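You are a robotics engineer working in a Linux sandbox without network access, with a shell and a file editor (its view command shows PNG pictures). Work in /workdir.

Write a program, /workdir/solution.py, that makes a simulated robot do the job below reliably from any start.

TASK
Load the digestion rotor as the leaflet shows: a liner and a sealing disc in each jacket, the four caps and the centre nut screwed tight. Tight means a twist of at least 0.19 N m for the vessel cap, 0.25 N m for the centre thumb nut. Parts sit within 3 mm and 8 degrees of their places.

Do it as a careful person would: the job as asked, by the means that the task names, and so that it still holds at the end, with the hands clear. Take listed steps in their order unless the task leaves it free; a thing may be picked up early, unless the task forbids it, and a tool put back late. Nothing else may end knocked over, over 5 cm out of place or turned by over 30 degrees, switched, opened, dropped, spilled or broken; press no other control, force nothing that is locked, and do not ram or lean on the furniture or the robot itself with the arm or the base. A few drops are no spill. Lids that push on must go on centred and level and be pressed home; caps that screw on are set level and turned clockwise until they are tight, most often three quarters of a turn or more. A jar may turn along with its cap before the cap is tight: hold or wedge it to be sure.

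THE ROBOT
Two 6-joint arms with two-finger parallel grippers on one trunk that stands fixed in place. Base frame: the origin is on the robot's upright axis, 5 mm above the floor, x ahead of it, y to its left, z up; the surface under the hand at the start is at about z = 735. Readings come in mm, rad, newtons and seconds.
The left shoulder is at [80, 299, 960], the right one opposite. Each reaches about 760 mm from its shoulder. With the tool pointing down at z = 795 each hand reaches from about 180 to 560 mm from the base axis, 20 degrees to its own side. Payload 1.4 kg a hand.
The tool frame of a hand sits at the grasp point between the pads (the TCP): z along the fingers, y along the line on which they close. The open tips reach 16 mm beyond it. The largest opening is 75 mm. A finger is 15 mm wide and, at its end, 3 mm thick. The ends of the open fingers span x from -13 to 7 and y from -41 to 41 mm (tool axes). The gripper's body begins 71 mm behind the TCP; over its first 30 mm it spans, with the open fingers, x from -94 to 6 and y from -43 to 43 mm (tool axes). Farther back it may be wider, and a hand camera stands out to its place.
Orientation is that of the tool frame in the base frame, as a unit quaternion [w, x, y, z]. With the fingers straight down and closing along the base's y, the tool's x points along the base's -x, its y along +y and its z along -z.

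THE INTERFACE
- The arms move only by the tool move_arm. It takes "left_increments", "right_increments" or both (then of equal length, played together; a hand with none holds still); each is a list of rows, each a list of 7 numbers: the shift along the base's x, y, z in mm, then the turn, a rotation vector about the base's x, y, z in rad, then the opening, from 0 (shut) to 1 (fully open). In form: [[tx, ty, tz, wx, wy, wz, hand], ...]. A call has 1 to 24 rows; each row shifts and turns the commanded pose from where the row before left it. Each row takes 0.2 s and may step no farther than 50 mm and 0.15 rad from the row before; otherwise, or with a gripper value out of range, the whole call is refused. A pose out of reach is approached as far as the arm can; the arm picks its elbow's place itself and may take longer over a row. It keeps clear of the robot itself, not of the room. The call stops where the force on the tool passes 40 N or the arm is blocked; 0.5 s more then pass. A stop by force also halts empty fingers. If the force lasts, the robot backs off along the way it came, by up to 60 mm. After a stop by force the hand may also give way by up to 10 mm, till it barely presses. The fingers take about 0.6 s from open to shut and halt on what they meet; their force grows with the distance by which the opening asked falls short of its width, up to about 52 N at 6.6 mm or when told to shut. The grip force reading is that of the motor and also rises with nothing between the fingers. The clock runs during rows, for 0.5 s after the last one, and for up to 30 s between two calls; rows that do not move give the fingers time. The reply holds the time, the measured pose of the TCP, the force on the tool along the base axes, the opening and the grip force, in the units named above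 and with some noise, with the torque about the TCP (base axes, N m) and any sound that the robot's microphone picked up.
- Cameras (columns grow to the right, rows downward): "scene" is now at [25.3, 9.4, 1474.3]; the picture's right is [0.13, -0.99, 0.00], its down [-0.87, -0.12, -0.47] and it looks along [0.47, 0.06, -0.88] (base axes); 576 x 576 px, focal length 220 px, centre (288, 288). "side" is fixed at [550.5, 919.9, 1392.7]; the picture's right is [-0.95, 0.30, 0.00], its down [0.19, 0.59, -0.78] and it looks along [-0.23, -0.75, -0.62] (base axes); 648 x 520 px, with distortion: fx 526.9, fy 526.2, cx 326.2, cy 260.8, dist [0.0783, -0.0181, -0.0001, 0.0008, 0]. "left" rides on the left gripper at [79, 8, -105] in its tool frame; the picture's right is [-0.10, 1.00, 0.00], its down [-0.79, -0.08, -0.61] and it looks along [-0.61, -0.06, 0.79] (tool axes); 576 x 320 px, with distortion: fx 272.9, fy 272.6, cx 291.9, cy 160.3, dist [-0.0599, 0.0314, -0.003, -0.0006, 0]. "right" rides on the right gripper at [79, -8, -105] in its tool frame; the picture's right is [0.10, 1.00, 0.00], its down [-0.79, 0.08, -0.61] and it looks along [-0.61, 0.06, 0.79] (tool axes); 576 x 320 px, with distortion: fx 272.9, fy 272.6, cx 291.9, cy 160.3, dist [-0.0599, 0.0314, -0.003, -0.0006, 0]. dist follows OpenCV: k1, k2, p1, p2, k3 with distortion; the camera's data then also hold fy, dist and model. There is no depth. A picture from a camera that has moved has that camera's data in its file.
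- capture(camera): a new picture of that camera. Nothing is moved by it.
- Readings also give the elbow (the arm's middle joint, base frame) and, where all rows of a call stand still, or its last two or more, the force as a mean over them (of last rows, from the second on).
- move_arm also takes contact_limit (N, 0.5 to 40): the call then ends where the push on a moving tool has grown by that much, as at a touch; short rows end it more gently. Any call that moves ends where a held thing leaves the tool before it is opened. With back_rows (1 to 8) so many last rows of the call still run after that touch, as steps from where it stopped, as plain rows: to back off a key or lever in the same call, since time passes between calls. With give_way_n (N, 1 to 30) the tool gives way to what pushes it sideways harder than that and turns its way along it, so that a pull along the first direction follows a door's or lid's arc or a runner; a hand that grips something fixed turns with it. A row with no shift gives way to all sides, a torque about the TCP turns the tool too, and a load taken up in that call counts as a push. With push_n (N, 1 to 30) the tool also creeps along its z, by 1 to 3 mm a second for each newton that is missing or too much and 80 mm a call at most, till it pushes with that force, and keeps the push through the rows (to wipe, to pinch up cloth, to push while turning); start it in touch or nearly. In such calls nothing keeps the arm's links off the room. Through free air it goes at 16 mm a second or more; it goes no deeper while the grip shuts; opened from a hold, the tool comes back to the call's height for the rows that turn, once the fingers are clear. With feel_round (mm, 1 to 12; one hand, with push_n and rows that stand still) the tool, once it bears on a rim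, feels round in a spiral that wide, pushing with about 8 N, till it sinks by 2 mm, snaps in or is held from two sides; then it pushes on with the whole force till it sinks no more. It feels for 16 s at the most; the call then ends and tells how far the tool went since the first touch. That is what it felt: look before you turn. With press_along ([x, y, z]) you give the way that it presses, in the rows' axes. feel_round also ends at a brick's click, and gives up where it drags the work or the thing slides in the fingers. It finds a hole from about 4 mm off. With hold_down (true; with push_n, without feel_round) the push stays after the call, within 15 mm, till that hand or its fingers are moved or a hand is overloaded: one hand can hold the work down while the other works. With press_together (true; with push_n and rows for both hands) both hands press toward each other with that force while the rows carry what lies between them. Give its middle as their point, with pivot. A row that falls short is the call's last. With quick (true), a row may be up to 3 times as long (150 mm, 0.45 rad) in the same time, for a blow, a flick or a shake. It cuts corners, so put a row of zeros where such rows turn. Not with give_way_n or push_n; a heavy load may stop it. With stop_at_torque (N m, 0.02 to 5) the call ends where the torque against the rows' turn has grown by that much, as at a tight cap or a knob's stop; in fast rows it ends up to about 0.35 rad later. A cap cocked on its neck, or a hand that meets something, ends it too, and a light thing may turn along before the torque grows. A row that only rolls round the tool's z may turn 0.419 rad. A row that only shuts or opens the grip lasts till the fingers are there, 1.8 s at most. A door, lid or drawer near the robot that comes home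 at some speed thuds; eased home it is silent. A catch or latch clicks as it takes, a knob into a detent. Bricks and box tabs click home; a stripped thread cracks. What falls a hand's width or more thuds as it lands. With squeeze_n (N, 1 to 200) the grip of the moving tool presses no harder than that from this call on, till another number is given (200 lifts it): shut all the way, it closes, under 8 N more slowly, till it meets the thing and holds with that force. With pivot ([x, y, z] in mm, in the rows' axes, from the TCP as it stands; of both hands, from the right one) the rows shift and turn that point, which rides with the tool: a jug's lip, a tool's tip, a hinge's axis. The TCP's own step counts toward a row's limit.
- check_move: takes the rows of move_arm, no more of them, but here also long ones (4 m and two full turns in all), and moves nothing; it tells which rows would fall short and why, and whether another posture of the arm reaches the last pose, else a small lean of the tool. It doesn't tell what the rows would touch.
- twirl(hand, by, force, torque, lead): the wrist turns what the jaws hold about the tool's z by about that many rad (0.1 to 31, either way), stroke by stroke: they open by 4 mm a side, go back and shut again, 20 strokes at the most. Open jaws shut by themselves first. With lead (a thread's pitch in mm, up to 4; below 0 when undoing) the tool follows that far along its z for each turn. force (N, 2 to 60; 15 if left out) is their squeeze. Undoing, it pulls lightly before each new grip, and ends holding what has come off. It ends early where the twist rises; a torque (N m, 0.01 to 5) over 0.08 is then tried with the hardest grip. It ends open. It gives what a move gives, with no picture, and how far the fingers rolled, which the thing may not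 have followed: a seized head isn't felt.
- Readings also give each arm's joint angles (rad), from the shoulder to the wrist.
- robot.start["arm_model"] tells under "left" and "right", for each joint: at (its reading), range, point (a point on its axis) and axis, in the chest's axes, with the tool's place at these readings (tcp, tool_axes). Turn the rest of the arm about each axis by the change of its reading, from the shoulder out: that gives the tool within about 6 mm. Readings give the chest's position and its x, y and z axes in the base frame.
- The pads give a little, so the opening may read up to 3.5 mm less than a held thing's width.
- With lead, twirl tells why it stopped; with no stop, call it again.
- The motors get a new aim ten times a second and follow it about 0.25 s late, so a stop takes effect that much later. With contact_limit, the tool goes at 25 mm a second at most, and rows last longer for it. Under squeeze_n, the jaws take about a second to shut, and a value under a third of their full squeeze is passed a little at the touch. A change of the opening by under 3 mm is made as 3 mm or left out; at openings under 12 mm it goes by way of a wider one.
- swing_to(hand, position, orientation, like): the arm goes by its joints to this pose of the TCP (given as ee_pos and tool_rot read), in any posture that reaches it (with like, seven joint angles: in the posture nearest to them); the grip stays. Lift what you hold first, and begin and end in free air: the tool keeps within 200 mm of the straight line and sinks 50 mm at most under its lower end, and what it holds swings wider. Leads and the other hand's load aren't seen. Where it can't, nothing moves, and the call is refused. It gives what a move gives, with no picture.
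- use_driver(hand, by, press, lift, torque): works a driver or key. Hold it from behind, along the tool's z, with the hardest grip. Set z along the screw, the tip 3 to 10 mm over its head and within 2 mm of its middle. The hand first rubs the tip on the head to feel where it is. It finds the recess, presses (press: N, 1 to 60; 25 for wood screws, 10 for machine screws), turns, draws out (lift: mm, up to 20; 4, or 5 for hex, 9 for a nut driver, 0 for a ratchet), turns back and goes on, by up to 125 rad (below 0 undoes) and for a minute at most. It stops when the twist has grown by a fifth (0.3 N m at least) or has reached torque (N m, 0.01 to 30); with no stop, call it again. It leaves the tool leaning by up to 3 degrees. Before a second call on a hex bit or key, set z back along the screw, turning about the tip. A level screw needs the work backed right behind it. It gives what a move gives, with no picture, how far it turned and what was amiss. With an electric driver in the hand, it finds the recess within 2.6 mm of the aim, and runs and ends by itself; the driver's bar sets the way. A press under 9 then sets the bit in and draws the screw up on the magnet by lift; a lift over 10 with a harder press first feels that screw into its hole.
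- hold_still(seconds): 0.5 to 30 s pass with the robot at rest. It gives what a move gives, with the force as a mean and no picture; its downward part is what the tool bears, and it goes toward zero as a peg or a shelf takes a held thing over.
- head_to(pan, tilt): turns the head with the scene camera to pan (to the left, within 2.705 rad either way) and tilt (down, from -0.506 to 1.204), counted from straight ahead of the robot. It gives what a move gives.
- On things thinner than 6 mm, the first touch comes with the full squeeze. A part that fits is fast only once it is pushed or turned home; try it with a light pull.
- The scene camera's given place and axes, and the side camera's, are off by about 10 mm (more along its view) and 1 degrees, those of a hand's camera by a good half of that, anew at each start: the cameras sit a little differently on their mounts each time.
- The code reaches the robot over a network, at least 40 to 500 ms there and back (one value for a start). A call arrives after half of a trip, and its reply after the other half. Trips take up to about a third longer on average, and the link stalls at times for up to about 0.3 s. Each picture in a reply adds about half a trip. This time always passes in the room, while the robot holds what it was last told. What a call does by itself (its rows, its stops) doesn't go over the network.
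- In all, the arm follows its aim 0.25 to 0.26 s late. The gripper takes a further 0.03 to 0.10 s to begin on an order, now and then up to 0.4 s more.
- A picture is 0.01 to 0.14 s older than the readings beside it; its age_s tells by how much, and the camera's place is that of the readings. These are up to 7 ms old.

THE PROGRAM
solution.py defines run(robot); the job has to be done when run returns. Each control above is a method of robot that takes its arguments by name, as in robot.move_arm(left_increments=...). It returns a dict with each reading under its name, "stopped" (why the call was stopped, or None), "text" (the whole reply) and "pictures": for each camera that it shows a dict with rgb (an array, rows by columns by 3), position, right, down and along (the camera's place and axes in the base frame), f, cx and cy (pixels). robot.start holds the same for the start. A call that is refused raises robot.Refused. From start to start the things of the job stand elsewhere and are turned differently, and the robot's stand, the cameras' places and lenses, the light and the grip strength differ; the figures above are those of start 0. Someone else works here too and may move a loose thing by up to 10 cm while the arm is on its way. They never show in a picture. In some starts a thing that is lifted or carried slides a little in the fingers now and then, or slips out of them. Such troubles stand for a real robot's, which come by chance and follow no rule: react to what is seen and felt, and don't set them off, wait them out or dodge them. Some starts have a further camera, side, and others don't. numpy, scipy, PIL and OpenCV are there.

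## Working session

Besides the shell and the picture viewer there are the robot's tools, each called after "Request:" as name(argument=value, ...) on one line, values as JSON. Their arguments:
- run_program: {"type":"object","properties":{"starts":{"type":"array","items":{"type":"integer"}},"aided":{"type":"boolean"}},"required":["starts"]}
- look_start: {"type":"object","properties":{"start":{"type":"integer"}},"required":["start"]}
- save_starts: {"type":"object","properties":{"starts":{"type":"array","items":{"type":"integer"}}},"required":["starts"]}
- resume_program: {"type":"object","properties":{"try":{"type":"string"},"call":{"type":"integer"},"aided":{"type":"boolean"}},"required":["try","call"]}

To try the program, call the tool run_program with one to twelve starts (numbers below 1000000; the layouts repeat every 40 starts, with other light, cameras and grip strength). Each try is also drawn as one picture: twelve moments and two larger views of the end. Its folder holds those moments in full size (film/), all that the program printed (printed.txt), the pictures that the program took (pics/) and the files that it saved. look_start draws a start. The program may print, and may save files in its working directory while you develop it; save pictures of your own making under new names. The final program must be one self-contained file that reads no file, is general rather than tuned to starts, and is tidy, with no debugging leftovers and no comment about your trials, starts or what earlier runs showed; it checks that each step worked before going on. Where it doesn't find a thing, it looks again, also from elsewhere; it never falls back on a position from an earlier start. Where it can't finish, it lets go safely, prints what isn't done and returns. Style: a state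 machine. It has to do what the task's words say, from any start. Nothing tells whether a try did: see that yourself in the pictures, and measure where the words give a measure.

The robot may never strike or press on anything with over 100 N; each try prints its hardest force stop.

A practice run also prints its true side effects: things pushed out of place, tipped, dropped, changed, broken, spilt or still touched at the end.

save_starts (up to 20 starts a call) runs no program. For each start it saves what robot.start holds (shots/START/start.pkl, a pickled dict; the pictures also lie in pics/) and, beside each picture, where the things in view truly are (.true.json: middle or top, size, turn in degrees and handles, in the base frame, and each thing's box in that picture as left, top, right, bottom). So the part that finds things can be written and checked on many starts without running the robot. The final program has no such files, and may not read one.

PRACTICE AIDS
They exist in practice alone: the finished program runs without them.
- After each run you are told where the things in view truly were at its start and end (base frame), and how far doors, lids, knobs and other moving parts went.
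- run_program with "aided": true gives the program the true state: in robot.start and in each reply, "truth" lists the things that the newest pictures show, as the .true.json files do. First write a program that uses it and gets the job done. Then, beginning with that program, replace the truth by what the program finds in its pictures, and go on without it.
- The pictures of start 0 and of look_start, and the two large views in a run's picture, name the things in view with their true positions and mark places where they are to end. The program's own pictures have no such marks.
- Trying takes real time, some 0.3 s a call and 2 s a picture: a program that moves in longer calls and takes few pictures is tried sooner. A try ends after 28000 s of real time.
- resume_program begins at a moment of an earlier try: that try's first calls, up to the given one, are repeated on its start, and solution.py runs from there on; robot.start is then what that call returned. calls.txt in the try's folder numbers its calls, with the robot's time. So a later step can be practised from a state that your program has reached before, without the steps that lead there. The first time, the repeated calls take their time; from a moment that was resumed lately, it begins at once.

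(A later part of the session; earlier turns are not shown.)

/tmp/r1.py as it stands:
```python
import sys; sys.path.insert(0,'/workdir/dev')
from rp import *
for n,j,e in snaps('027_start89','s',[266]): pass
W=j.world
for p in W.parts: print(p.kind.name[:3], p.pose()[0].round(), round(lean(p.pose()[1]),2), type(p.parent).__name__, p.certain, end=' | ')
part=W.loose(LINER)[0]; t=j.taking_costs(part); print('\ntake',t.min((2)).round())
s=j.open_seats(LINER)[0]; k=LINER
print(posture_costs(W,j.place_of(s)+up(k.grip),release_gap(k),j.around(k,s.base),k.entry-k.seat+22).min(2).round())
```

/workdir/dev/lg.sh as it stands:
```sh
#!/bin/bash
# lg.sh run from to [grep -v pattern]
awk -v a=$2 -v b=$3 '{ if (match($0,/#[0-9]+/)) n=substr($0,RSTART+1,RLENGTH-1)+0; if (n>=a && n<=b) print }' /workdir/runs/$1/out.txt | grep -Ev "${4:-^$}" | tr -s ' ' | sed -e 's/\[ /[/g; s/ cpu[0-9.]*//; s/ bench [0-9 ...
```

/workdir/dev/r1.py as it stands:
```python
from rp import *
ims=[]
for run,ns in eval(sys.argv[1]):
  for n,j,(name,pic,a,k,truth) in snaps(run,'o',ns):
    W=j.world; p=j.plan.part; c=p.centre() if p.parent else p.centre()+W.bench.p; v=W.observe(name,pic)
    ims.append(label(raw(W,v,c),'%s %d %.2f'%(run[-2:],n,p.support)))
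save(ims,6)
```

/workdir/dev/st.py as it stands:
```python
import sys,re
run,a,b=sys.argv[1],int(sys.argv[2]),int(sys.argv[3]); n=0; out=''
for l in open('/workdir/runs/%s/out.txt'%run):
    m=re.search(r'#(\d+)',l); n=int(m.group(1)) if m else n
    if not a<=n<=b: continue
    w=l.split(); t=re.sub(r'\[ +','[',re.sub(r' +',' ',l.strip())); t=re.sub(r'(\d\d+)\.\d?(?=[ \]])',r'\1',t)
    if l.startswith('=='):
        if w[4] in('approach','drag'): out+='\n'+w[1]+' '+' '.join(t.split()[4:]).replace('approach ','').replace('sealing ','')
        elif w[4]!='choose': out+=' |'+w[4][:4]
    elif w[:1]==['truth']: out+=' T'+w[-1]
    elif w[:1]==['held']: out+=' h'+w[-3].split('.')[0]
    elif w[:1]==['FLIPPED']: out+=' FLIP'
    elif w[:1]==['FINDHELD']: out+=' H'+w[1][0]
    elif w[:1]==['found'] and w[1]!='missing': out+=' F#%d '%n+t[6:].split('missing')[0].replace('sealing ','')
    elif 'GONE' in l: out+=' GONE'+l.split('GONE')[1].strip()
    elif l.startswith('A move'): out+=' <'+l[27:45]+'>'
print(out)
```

```bash
cd /workdir; python dev/st.py 037_start48 320 790 | cut -c1-250; python dev/st.py 037_start45 230 470 | cut -c1-220;  python dev/st.py 037_start46 225 460 | cut -c1-220
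```

```text
 |rele |chec T0 T0
#326 liner 16 [483 348 736] left cost 0.0 tilt 0.50 yaw 0.13 T0 |gras T0 <TESTDROP the held > |reco |sear F#340 liner[495 374 15] s0.99 lean87  T87 T87
#343 liner 14 [567 85 736] left cost 0.0 tilt 0.50 yaw -0.39 T0 |gras T0 |carr <TESTDROP the held > |reco |chec
#356 liner 15 [504 202 736] left cost 4.1 tilt 0.70 yaw -0.13 T0 |gras T0 <TESTDROP the held > |reco |sear F#369 liner[493 227 15] s0.97 lean87  T87 T87
#372 liner 13 [703 381 736] left cost 4.7 tilt 0.80 yaw 0.13 [355 -225 736] T0 |gras T0 |set_ <TESTDROP the held > |reco |sear F#384 liner[638 498 14] s1.00 lean87  T90 T90
#387 liner 15 [492 227 751] left cost 0.7 tilt 0.69 yaw -1.20 [370 60 736] T87 |gras T87 |set_ h0 T1 T0 T0
#402 liner 15 [369 62 736] right cost 1.0 tilt 0.40 yaw 0.92 T0 |gras T0 |carr |alig h0 T1 h0 T0 h0 T0 |inse |rele |chec T0 T0
#428 liner 16 [494 374 750] left cost 2.1 tilt -0.29 yaw 1.23 [355 -225 736] T87 |gras T87 |set_ h1 T2 T0 GONEd T0 |sear T0 F#448 disc[469 105 0.] s1.00 lean0  T0
#449 liner 16 [358 -226 737] right cost 3.2 tilt 0.60 yaw 0.26 T0 |gras T0 |carr |alig h0 T0 h0 T1 h0 T1 h0 T1 |inse |rele |chec T0 T0
#474 liner 13 [639 497 750] left cost 7.1 tilt 0.79 yaw 0.73 [370 60 736] T90 FLIP T90
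#478 liner 13 [685 540 753] left cost 0.4 tilt 0.79 yaw 0.74 [370 60 736] T90 F#480 liner[646 502 14] s0.83 lean87  T90
#481 liner 13 [646 502 750] left cost 15 tilt 0.79 yaw 0.73 [370 60 736] T90 FLIP T90
#484 liner 13 [686 540 753] left cost 7.4 tilt 0.79 yaw 0.74 [370 60 736] T90 F#486 liner[647 503 15] s0.86 lean87  T90
#487 liner 13 [646 503 751] left cost 22 tilt 0.79 yaw 0.73 [370 60 736] T90 FLIP T90
#490 liner 13 [687 540 754 ] left cost 14 tilt 0.79 yaw 0.73 [370 60 736] T90 F#492 liner[647 503 14] s0.88 lean87  T90
#493 drag liner 13 [646 503 750] left cost 25 tilt 0.85 yaw 0.36 [630 485 771] T90 T90 T90 T90
#502 liner 13 [644 499 750] left cost 28 tilt 0.79 yaw 0.75 [370 60 736] T90 FLIP T90
#505 liner 13 [682 544 753] left cost 21 tilt 0.79 yaw 0.73 [370 60 736] T90 F#507 liner[646 502 14] s0.78 lean87  T90
#508 drag liner 13 [646 501 750] left cost 29 tilt 0.85 yaw 0.35 [630 483 771 ] T90 T90 T90 T90
#517 drag liner 13 [644 498 750] left cost 33 tilt 0.85 yaw 0.35 [628 480 770] T90 T90 T90 T90
#527 liner 13 [643 499 750] left cost 36 tilt 0.79 yaw 0.75 [370 60 736] T90 FLIP T90
#530 liner 13 [681 544 753] left cost 28 tilt 0.79 yaw 0.74 [370 60 736] T90 F#532 liner[644 503 14] s0.80 lean87  T90
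#533 drag liner 13 [643 502 750] left cost 37 tilt 0.85 yaw 0.36 [627 484 771] T90 T90 T90 T90
#543 drag liner 13 [644 499 750] left cost 41 tilt 0.85 yaw 0.35 [628 481 770] T90 T90 T90 T90
#553 liner 13 [643 499 750] left cost 43 tilt 0.79 yaw 0.75 [370 60 736] T90 FLIP T90
#556 liner 13 [680 544 753] left cost 35 tilt 0.79 yaw 0.74 [370 60 736] T90 F#558 liner[643 502 14] s0.81 lean87  T90
#559 drag liner 13 [642 502 750] left cost 45 tilt 0.85 yaw 0.36 [626 484 771] T90 T90 T90 T90
#568 drag liner 13 [642 498 750] left cost 49 tilt 0.85 yaw 0.35 [626 480 770] T90 T90 T90 T90
#578 liner 13 [643 498 750] left cost 50 tilt 0.79 yaw 0.75 [370 60 736] T90 FLIP T90
#581 liner 13 [679 545 753] left cost 42 tilt 0.79 yaw 0.74 [370 60 736] T90 F#583 liner[642 503 15] s0.83 lean87  T90
#584 drag liner 13 [642 503 751] left cost 53 tilt 0.85 yaw 0.36 [626 485 771] T90 T90 T90 T90
#593 liner 13 [642 499 751] left cost 57 tilt 0.79 yaw 0.75 [370 60 736] T90 FLIP T90
#596 liner 13 [681 544 753] left cost 49 tilt 0.79 yaw 0.74 [370 60 736] T90 F#598 liner[643 502 14] s0.87 lean87  T90
#599 liner 13 [642 502 750] left cost 64 tilt 0.79 yaw 0.74 [370 60 736] T90 FLIP T90
#603 liner 13 [683 542 753] left cost 63 tilt 0.79 yaw 0.74 [370 60 736] T90 F#605 liner[643 504 15] s0.84 lean87  T90 |sear F#608 liner[650 512 67] s0.94 lean180  T90 F#610 liner[642 500 14] s0.94 lean87  T90 T90
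#613 liner 13 [638 499 750] left cost 7.4 tilt 0.79 yaw 0.74 [370 60 736] T90 FLIP T90
#617 liner 13 [691 551 754] left cost 7.4 tilt 0.79 yaw 0.76 [370 60 736] T90 F#619 liner[642 504 14] s0.87 lean87  T90
#620 liner 13 [642 503 750] left cost 22 tilt 0.79 yaw 0.73 [370 60 736] T90 FLIP T90
#624 liner 13 [684 542 753] left cost 21 tilt 0.79 yaw 0.74 [370 60 736] T90 F#626 liner[643 505 15] s0.89 lean87  T90
#627 liner 13 [643 504 751] left cost 37 tilt 0.79 yaw 0.74 [370 60 736] T90 FLIP T90
#631 liner 13 [683 541 754] left cost 35 tilt 0.79 yaw 0.74 [370 60 736] T90 F#633 liner[644 505 15] s0.89 lean87  T90
#634 liner 13 [643 504 751] left cost 51 tilt 0.79 yaw 0.74 [370 60 736] T90 FLIP T90
#638 liner 13 [684 542 754] left cost 49 tilt 0.79 yaw 0.74 [370 60 736] T90 F#640 liner[644 505 15] s0.88 lean87  T90
#641 liner 13 [644 504 751] left cost 65 tilt 0.79 yaw 0.74 [370 60 736] T90 |gras T90 |set_ h93 T90 T87 T87
#656 liner 13 [333 44 750] left cost 0.5 tilt -0.39 yaw 0.48 [355 -225 736] T87 |gras T87 |set_ h1 T2 T0 GONEd T0 |sear T0 F#675 disc[467 105 0.] s1.00 lean0  T0
#676 liner 13 [357 -224 736] left cost 7.6 tilt 0.80 yaw -1.05 T0 |gras T0 |carr |alig h0 T1 h0 T1 |inse |rele |chec T0 T0
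#696 disc 9 [373 -45 736] left cost 0.0 tilt 0.50 yaw -0.79 T0 |gras T0 |carr |alig h0 T0 h0 T0 |inse |rele |chec T5 T5
#716 disc 10 [467 104 736] right cost 1.0 tilt 0.50 yaw 0.79 T0 |gras T0 |carr |alig h0 T0 h0 T0 |inse |rele |chec T0 T0
#737 disc 12 [376 219 736] right cost 0.5 tilt 0.60 yaw 1.05 T0 |gras T0 |carr <TESTDROP the held > |reco |sear F#750 disc[375 221 -0.] s1.00 lean0  T0
#751 disc 12 [375 220 736] right cost 0.5 tilt 0.60 yaw 1.05 T0 |gras T0 |carr |alig h0 T1 h0 T0 h0 T0 h0 T0 |inse |rele |chec T0 T0 |sear T0 F#780 disc[708 -49 0.] s1.00 lean0  T0 |sear T0 F#782 disc[708 -49 -0.] s1.00 lean0  T0 |sear T0 F#784 disc[
 h0 T0 |inse |rele |chec T0 T0
#238 liner 15 [213 246 742] left cost 2.4 tilt -0.20 yaw 0.26 T0 |gras T0 |carr <TESTDROP the held > |reco |sear F#251 liner[271 205 14] s0.99 lean87  T87 T87
#254 liner 13 [346 398 757] left cost 0.2 tilt -0.39 yaw 1.09 [310 -60 742] T87 |gras T87 |set_ h1 T3 T0 T0
#268 liner 13 [312 -63 743] left cost 0.0 tilt 0.40 yaw -0.92 T0 |gras T0 |carr |alig h0 T1 h0 T0 h0 T0 h0 T0 |inse |rele |chec T0 T0
#300 liner 15 [270 205 757] left cost 11 tilt 0.59 yaw -0.51 [310 -60 743] T87 |gras T87 |set_ h87 T88 T87 T87
#315 liner 15 [278 -38 757] right cost 0.1 tilt -0.49 yaw -0.54 [370 210 743] T87 |gras T87 |set_ h1 T1 T0 T0
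#332 liner 15 [370 213 743] left cost 1.2 tilt 0.30 yaw -0.26 T0 |gras T0 |carr |alig h0 T0 h0 T0 h0 T0 h0 T0 |inse |rele |chec T0 T0
#360 drag liner 16 [734 317 777] left cost 42 tilt 1.20 yaw -0.62 [808 363 789] <the arm is held ba> |reco
#364 drag liner 16 [734 317 777] left cost 46 tilt 1.20 yaw -0.62 [808 363 789] <the arm is held ba> |reco
#368 drag liner 16 [734 317 777] left cost 50 tilt 1.20 yaw -0.62 [808 364 789] <the arm is held ba> |reco
#372 drag liner 16 [734 317 777] left cost 54 tilt 1.20 yaw -0.62 [808 364 789] <the arm is held ba> |reco
#378 drag liner 16 [734 317 777] left cost 58 tilt 1.20 yaw -0.62 [808 364 789]
#390 drag liner 16 [740 320 777] left cost 62 tilt 1.20 yaw -0.62 [814 366 789]
#400 drag liner 16 [745 322 777] left cost 66 tilt 1.20 yaw -0.61 [806 388 789]
#410 drag liner 16 [750 326 777] left cost 71 tilt 1.15 yaw -1.39 [824 372 789] |sear F#423 liner[520 315 15] s0.94 lean87  T87 F#425 liner[617 577 14] s0.70 lean87  F#429 liner[516 315 18] s0.96 lean93  T87 F#431 liner[
#448 liner 16 [529 323 741] left cost 12 tilt -0.39 yaw 1.72 [310 -60 743] T87 T87
#451 liner 16 [523 318 750] left cost 19 tilt -0.49 yaw 1.67 [310 -60 743] T87 |gras T87 T87
#457 liner 16 [521 317 753] left cost 26 tilt -0.49 yaw 1.67 [310 -60 743] T87 |gras T87 T87
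#463 liner 16 [521 317 754] left cost 33 tilt -0.39 yaw 1.64 [310 -60 743] T87 |gras T87 T87
#469 liner 16 [517 314 754] left cost 39 tilt -0.49 yaw 1.67 [310 -60 743]
 |chec T0 T0
#228 liner 16 [246 149 732] right cost 0.0 tilt 0.40 yaw 1.31 T0 |gras T0 <TESTDROP the held > |reco |sear F#242 liner[200 345 14] s0.77 lean87  F#244 liner[231 423 15] s0.71 lean87  F#248 liner[204 374 15] s0.82 lean87 
#270 liner 13 [319 416 732] left cost 1.0 tilt 0.40 yaw 0.39 T0 |gras T0 |carr <TESTDROP the held > |reco |sear F#282 liner[371 350 14] s0.93 lean87  T87 T87
#285 liner 14 [468 239 732] left cost 0.0 tilt 0.40 yaw -0.13 T0 |gras T0 |carr <TESTDROP the held > |reco |sear F#297 liner[445 271 15] s1.00 lean87  T87 T87
#300 liner 15 [624 202 732] left cost 0.9 tilt 0.60 yaw -0.13 T0 |gras T0 |carr |alig h0 T1 h0 T0 h0 T0 h0 T0 |inse |rele |chec T0 T0
#324 liner 14 [444 270 746] left cost 0.8 tilt 0.49 yaw -0.94 [400 120 732] T87 |gras T87 |set_ h1 T1 T0 T0
#340 liner 14 [399 121 732 ] right cost 1.0 tilt 0.40 yaw 0.92 T0 |gras T0 |carr |alig h0 T1 h0 T0 h0 T0 h0 T0 |inse |rele |chec T0 T0
#366 liner 13 [369 348 746] left cost 4.3 tilt -0.29 yaw -0.35 [400 210 732] T87 |gras T87 |set_ h87 T87 T87 T87
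#380 liner 13 [432 196 747 ] left cost 0.3 tilt 0.79 yaw -0.25 [400 210 732] T87 |gras GONEl |set_ h0 T1 T0 T0
#394 liner 13 [396 212 732] left cost 2.0 tilt 0.50 yaw -0.26 T0 |gras T0 |carr |alig h0 T1 h0 T0 h0 T0 |inse |rele |chec T0 T0
#418 drag liner 16 [206 145 782 ] left cost 39 tilt -0.45 yaw -1.48 [214 193 814] <stopped in row 18 > |reco
#422 drag liner 16 [206 145 782 ] left cost 47 tilt -0.65 yaw -1.64 [214 193 814] <stopped in row 4 (> |reco
#426 drag liner 16 [206 145 782 ] left cost 54 tilt -0.65 yaw 1.18 [214 193 814] <a row fell short
> |reco
#430 drag liner 16 [206 145 782 ] right cost 60 tilt 1.10 yaw 1.75 [214 108 814] <a row fell short
> |reco
#436 drag liner 16 [206 145 782 ] left cost 65 tilt -0.30 yaw -1.53 [227 173 814] <a row fell short
> |reco
#442 drag liner 16 [206 145 782 ] right cost 69 tilt 0.00 yaw 0.01 [214 108 814] <a row fell short
> |reco
#448 drag liner 16 [206 145 782 ] right cost 73 tilt 0.70 yaw 0.63 [214 108 814] <stopped in row 9 (> |reco
#452 drag liner 16 [206 145 782 ] right cost 77 tilt 0.25 yaw 0.06 [214 108 814] <a row fell short
> |reco |sear F#459 liner[189 355 84] s0.85 lean172 
```

```bash
cd /workdir/dev; python r1.py "[('037_start48',[476,480,483,640,643,646,654,658,661,670]),('037_start45',[450,453,455]),('037_start50',[239,242,245,303,306])]"
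```

```text
(no output)
```

View /workdir/v/a.png

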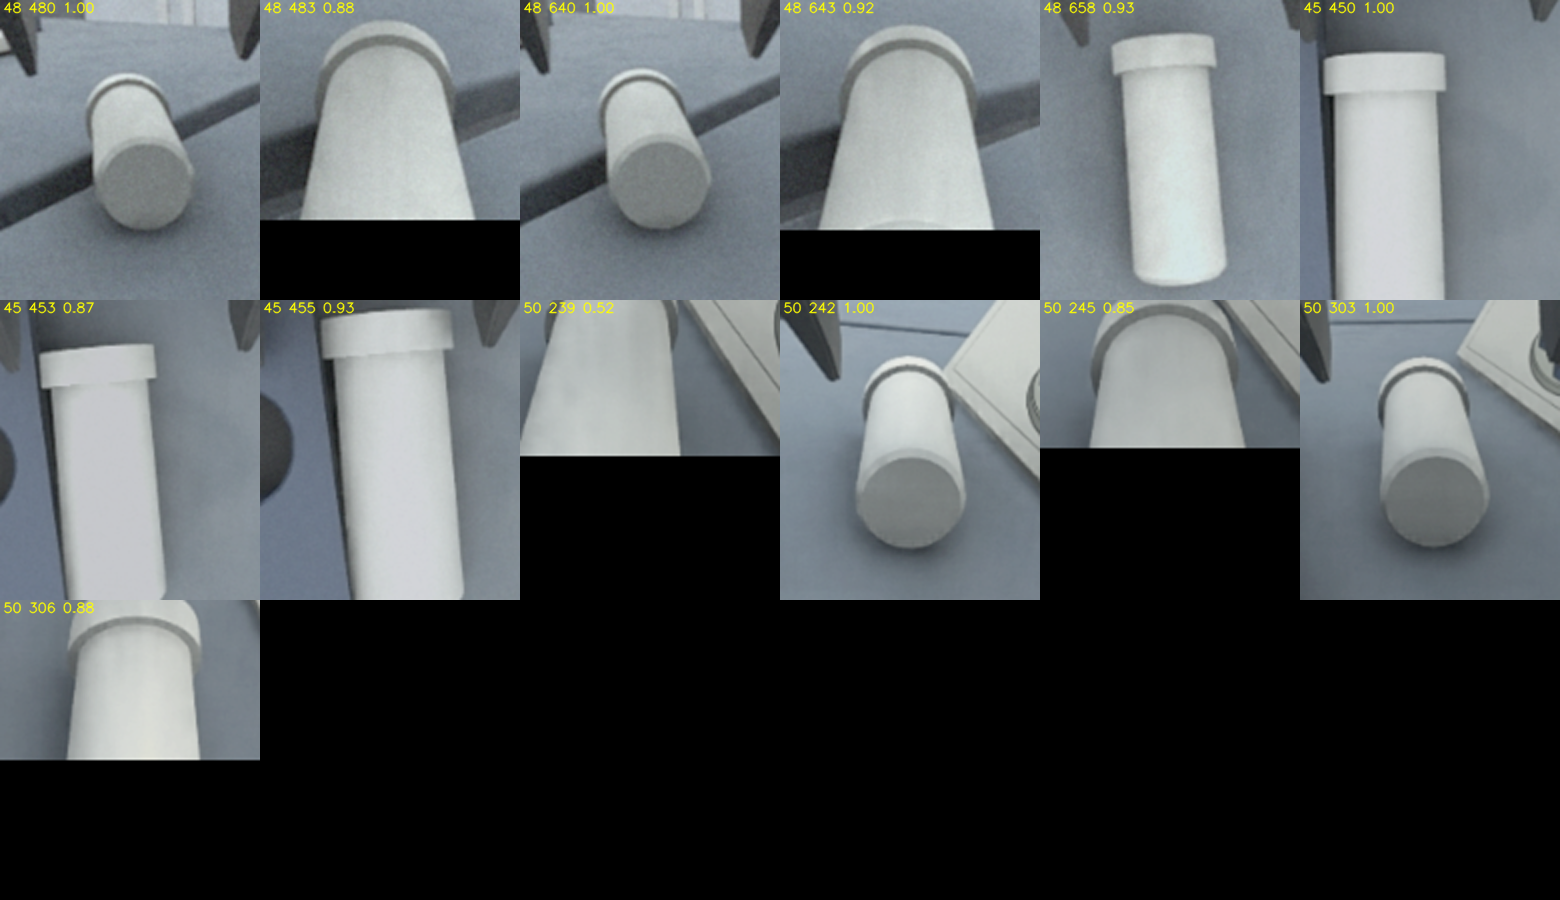

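```bash
cd /workdir; grep -c "SEATED.*True" runs/03[1-7]*/out.txt | awk -F: '{s+=$2} END {print s}'; grep "SEATED.*False" runs/03[0-7]*/out.txt | cut -c1-120; python dev/st.py 037_start48 10 100 | cut -c1-200; for r in runs/0[23]*_start{48,88,8,128}; do [ -f $r/printed.txt ] && echo $r $(tail -1 $r/printed.txt | cut -c1-200); done; dev/lg.sh 037_start48 14 42 'look|held'
```

```text
820
runs/030_start126/out.txt:      SEATED disc False 480.1 -91.3 13.9 lean 0.1 sup 0.97
runs/030_start89/out.txt:      SEATED disc False 457.3 48.1 17.5 lean 0.0 sup 0.98
runs/032_start138/out.txt:      SEATED cap False 418.4 74.4 16.3 lean 0.0 sup 0.79
runs/032_start152/out.txt:      SEATED disc False 478.4 -131.1 17.5 lean 1.1 sup 0.96
runs/033_start84/out.txt:      SEATED shield False 451.4 -8.5 52.6 lean 0.1 sup 0.90
runs/036_start38/out.txt:      SEATED disc False 487.8 290.7 47.9 lean 0.4 sup 0.70
runs/037_start48/out.txt:      SEATED liner False 513.1 -23.0 117.5 lean 0.1 sup 0.93
runs/037_start48/out.txt:      SEATED disc False 511.0 -24.1 14.9 lean 0.2 sup 0.84
 |sear
#20 drag disc 11 [727 -25 730] right cost 32 tilt 0.90 yaw 2.25 [704 -80 748] T0 T0 T0 T0 T0
#34 drag disc 11 [723 -32 734] right cost 28 tilt 0.90 yaw -0.94 [680 -75 752] T0 T0 T0 T0 T0
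#48 drag disc 11 [720 -38 733] right cost 28 tilt 0.90 yaw -0.95 [677 -81 751] T0 T0 T0 T0 T0
#60 drag disc 11 [716 -41 733] right cost 29 tilt 0.90 yaw 2.24 [693 -96 751] T0 T0 T5 T0 T0
#72 drag disc 11 [712 -44 733] right cost 28 tilt 0.80 yaw -1.47 [689 -100 751] T0 T0 T9 T0 T0
#84 drag disc 11 [712 -49 733] right cost 28 tilt 0.80 yaw -1.22 [670 -92 752 ] T0 T0 T0 T0 T0 |insp T0
#98 jacket 1 [354 130 734] right cost 0.0 tilt 0.40 yaw 0.65 T0 |gras
runs/036_start48 t2004 w2463 n1302 [3, 0, 0, 0, 0, 0] 0 survey1 search5 choose91 drag6 inspec5 approa80 grasp79 carry5 recove2 align3 insert3 releas3 check3 set_do74
runs/037_start48 t1590 w2064 n785 [4, 4, 3, 0, 0, 0] 0 survey1 search15 choose80 drag14 inspec5 approa51 grasp25 carry14 recove7 align10 insert10 releas10 check11 set_do9 finish1 report1
runs/030_start88 t605 w663 n346 [4, 4, 3, 0, 0, 0] 0 survey1 search7 choose19 inspec3 approa12 grasp12 carry11 align11 insert11 releas11 check11 set_do1 finish1 report1
runs/031_start88 t1867 w2742 n1076 [4, 4, 4, 4, 1, 1] 5 survey1 search5 choose30 drag4 approa21 grasp21 set_do2 inspec4 carry19 align18 insert18 releas18 check18 recove1 screw5 finish1 report1
== #14 t37 w34 search
 #15 move l n24 t44 p [272.3 509.1 1057.3] e [42.7 -4.6 -1.5] [-111 89 -77 -15 -39 -73] F [5 4 5] Tz -0.11 gap 74.9
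 #16 move l n3 t45 p [231.1 513.3 1059.6] e [1.6 -0.4 0.9] [-4 -3 0 -4 -1 2] F [4 3 4] Tz 0.0 gap 74.9
 found missing []
 #18 move l n14 t49 p [480.7 323.1 915. ] e [-1.5 0.1 -0.5] [2 3 -3 9 -5 -7] F [-5 0 0] Tz -0.03 gap 74.9
 found missing []
== #19 t49 w44 choose
== #20 t49 w60 drag sealing disc 11 [727. -25.4 730.5] right cost 32.5 tilt 0.90 yaw 2.25 [704.1 -80.8 748.5]
 #21 move l n14 t59 p [230.7 513.2 1058.2] e [1. -0.5 -0.5] [-7 -3 5 -6 9 17] F [0 -2 -3] Tz 0.04 gap 74.9
 #22 move r n24 t65 p [716.5 -236.7 879.6] e [-2.6 -217.2 80. ] [-283 -349 243 221 -106 -411] F [4 0 1] Tz -0.07 gap 2.6
 #23 move r n8 t67 p [718.8 -20.3 800.7] e [-0.3 -0.8 1.1] [0 -1 -6 13 -5 -3] F [-4 -1 1] Tz -0.05 gap 2.6
 truth [718.0, -20.0, 748.0] [-6.9 5.2 7. ] yaw -170.0 10.8 tilt 0
 #25 move r n4 t69 p [711.9 -17.4 777.1] e [-2.3 0. -2.2] [2 -3 7 8 -2 -1] F [-2 -1 2] Tz 0.04 gap 2.6
 #26 move r n1 t70 p [715.9 -20.2 777.2] e [0.1 0.3 -2.5] [1 9 -8 0 -1 0] F [-16 -5 4] Tz -0.02 gap 2.6
 #27 move r n5 t72 p [718. -18.3 771.4] e [1.8 2.2 9.7] [2 -24 25 -22 0 -1] F [5 2 0] Tz -0.12 gap 2.6
 #28 move r n3 t73 p [715. -27.4 771.4] e [3.3 4. 8.9] [3 -7 -1 -21 3 -1] F [9 4 -1] Tz -0.09 gap 2.6
 truth [717.0, -23.0, 748.0] [-6.8 6.3 7. ] yaw -170.0 10.8 tilt 0
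 #30 move r n3 t75 p [711.2 -37.6 772.1] e [3.9 4.2 9.8] [2 -5 -10 -12 7 4] F [14 4 -4] Tz -0.09 gap 2.6
 truth [715.0, -26.0, 748.0] [-7.3 7. 7.1] yaw -170.0 10.8 tilt 0
 #32 move r n5 t77 p [710.6 -37.3 811.2] e [0.2 0.5 -2.9] [0 8 -3 -6 1 0] F [8 3 -3] Tz -0.04 gap 2.6
 truth [715.0, -26.0, 748.0] [-8. 6.6 4.6] yaw -170.0 10.8 tilt 0
== #33 t77 w80 choose
 truth [715.0, -26.0, 748.0] [-8.1 6.6 4.6] yaw -170.0 10.8 tilt 0
== #34 t77 w88 drag sealing disc 11 [723.1 -32.6 734.4] right cost 28.7 tilt 0.90 yaw -0.94 [680.7 -75.1 752.4]
 #35 move r n24 t88 p [709.7 -41.6 979.9] e [-5. -16.1 183.3] [-16 -363 93 -14 276 1508] F [1 0 1] Tz 0.05 gap 2.6
 #36 move r n22 t93 p [712.1 -26.7 794.5] e [-2.5 -1.2 -2.1] [1 -13 28 -8 -4 3] F [-9 -3 2] Tz -0.02 gap 2.6
 truth [715.0, -26.0, 748.0] [-9.2 8.2 4.7] yaw -170.0 10.8 tilt 0
 #38 move r n4 t95 p [716.5 -24.9 782.1] e [0.9 1.4 2.2] [2 1 -8 0 -2 1] F [-10 -3 2] Tz -0.04 gap 2.6
 #39 move r n1 t96 p [714.4 -29.2 775.2] e [-1.9 -0.3 -4.2] [1 0 12 -4 -2 -1] F [7 3 -1] Tz -0.05 gap 2.6
 #40 move r n1 t97 p [714.5 -28. 778.6] e [-1.8 0.9 -1.4] [1 0 0 8 3 0] F [0 1 -1] Tz -0.01 gap 2.6
 #41 move r n5 t99 p [718.6 -26.4 770.7] e [2.3 1.4 8.8] [0 -15 9 -11 2 -1] F [-15 -5 5] Tz -0.01 gap 2.6
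 #42 move r n3 t100 p [711.6 -32.7 772.7] e [3.4 4.4 10.1] [5 -13 11 -30 -4 -4] F [13 6 -3] Tz -0.05 gap 2.6
```

View /workdir/runs/037_start48/v0016.jpg

```text
The path /workdir/runs/037_start48/v0016.jpg does not exist. Please provide a valid path.
```

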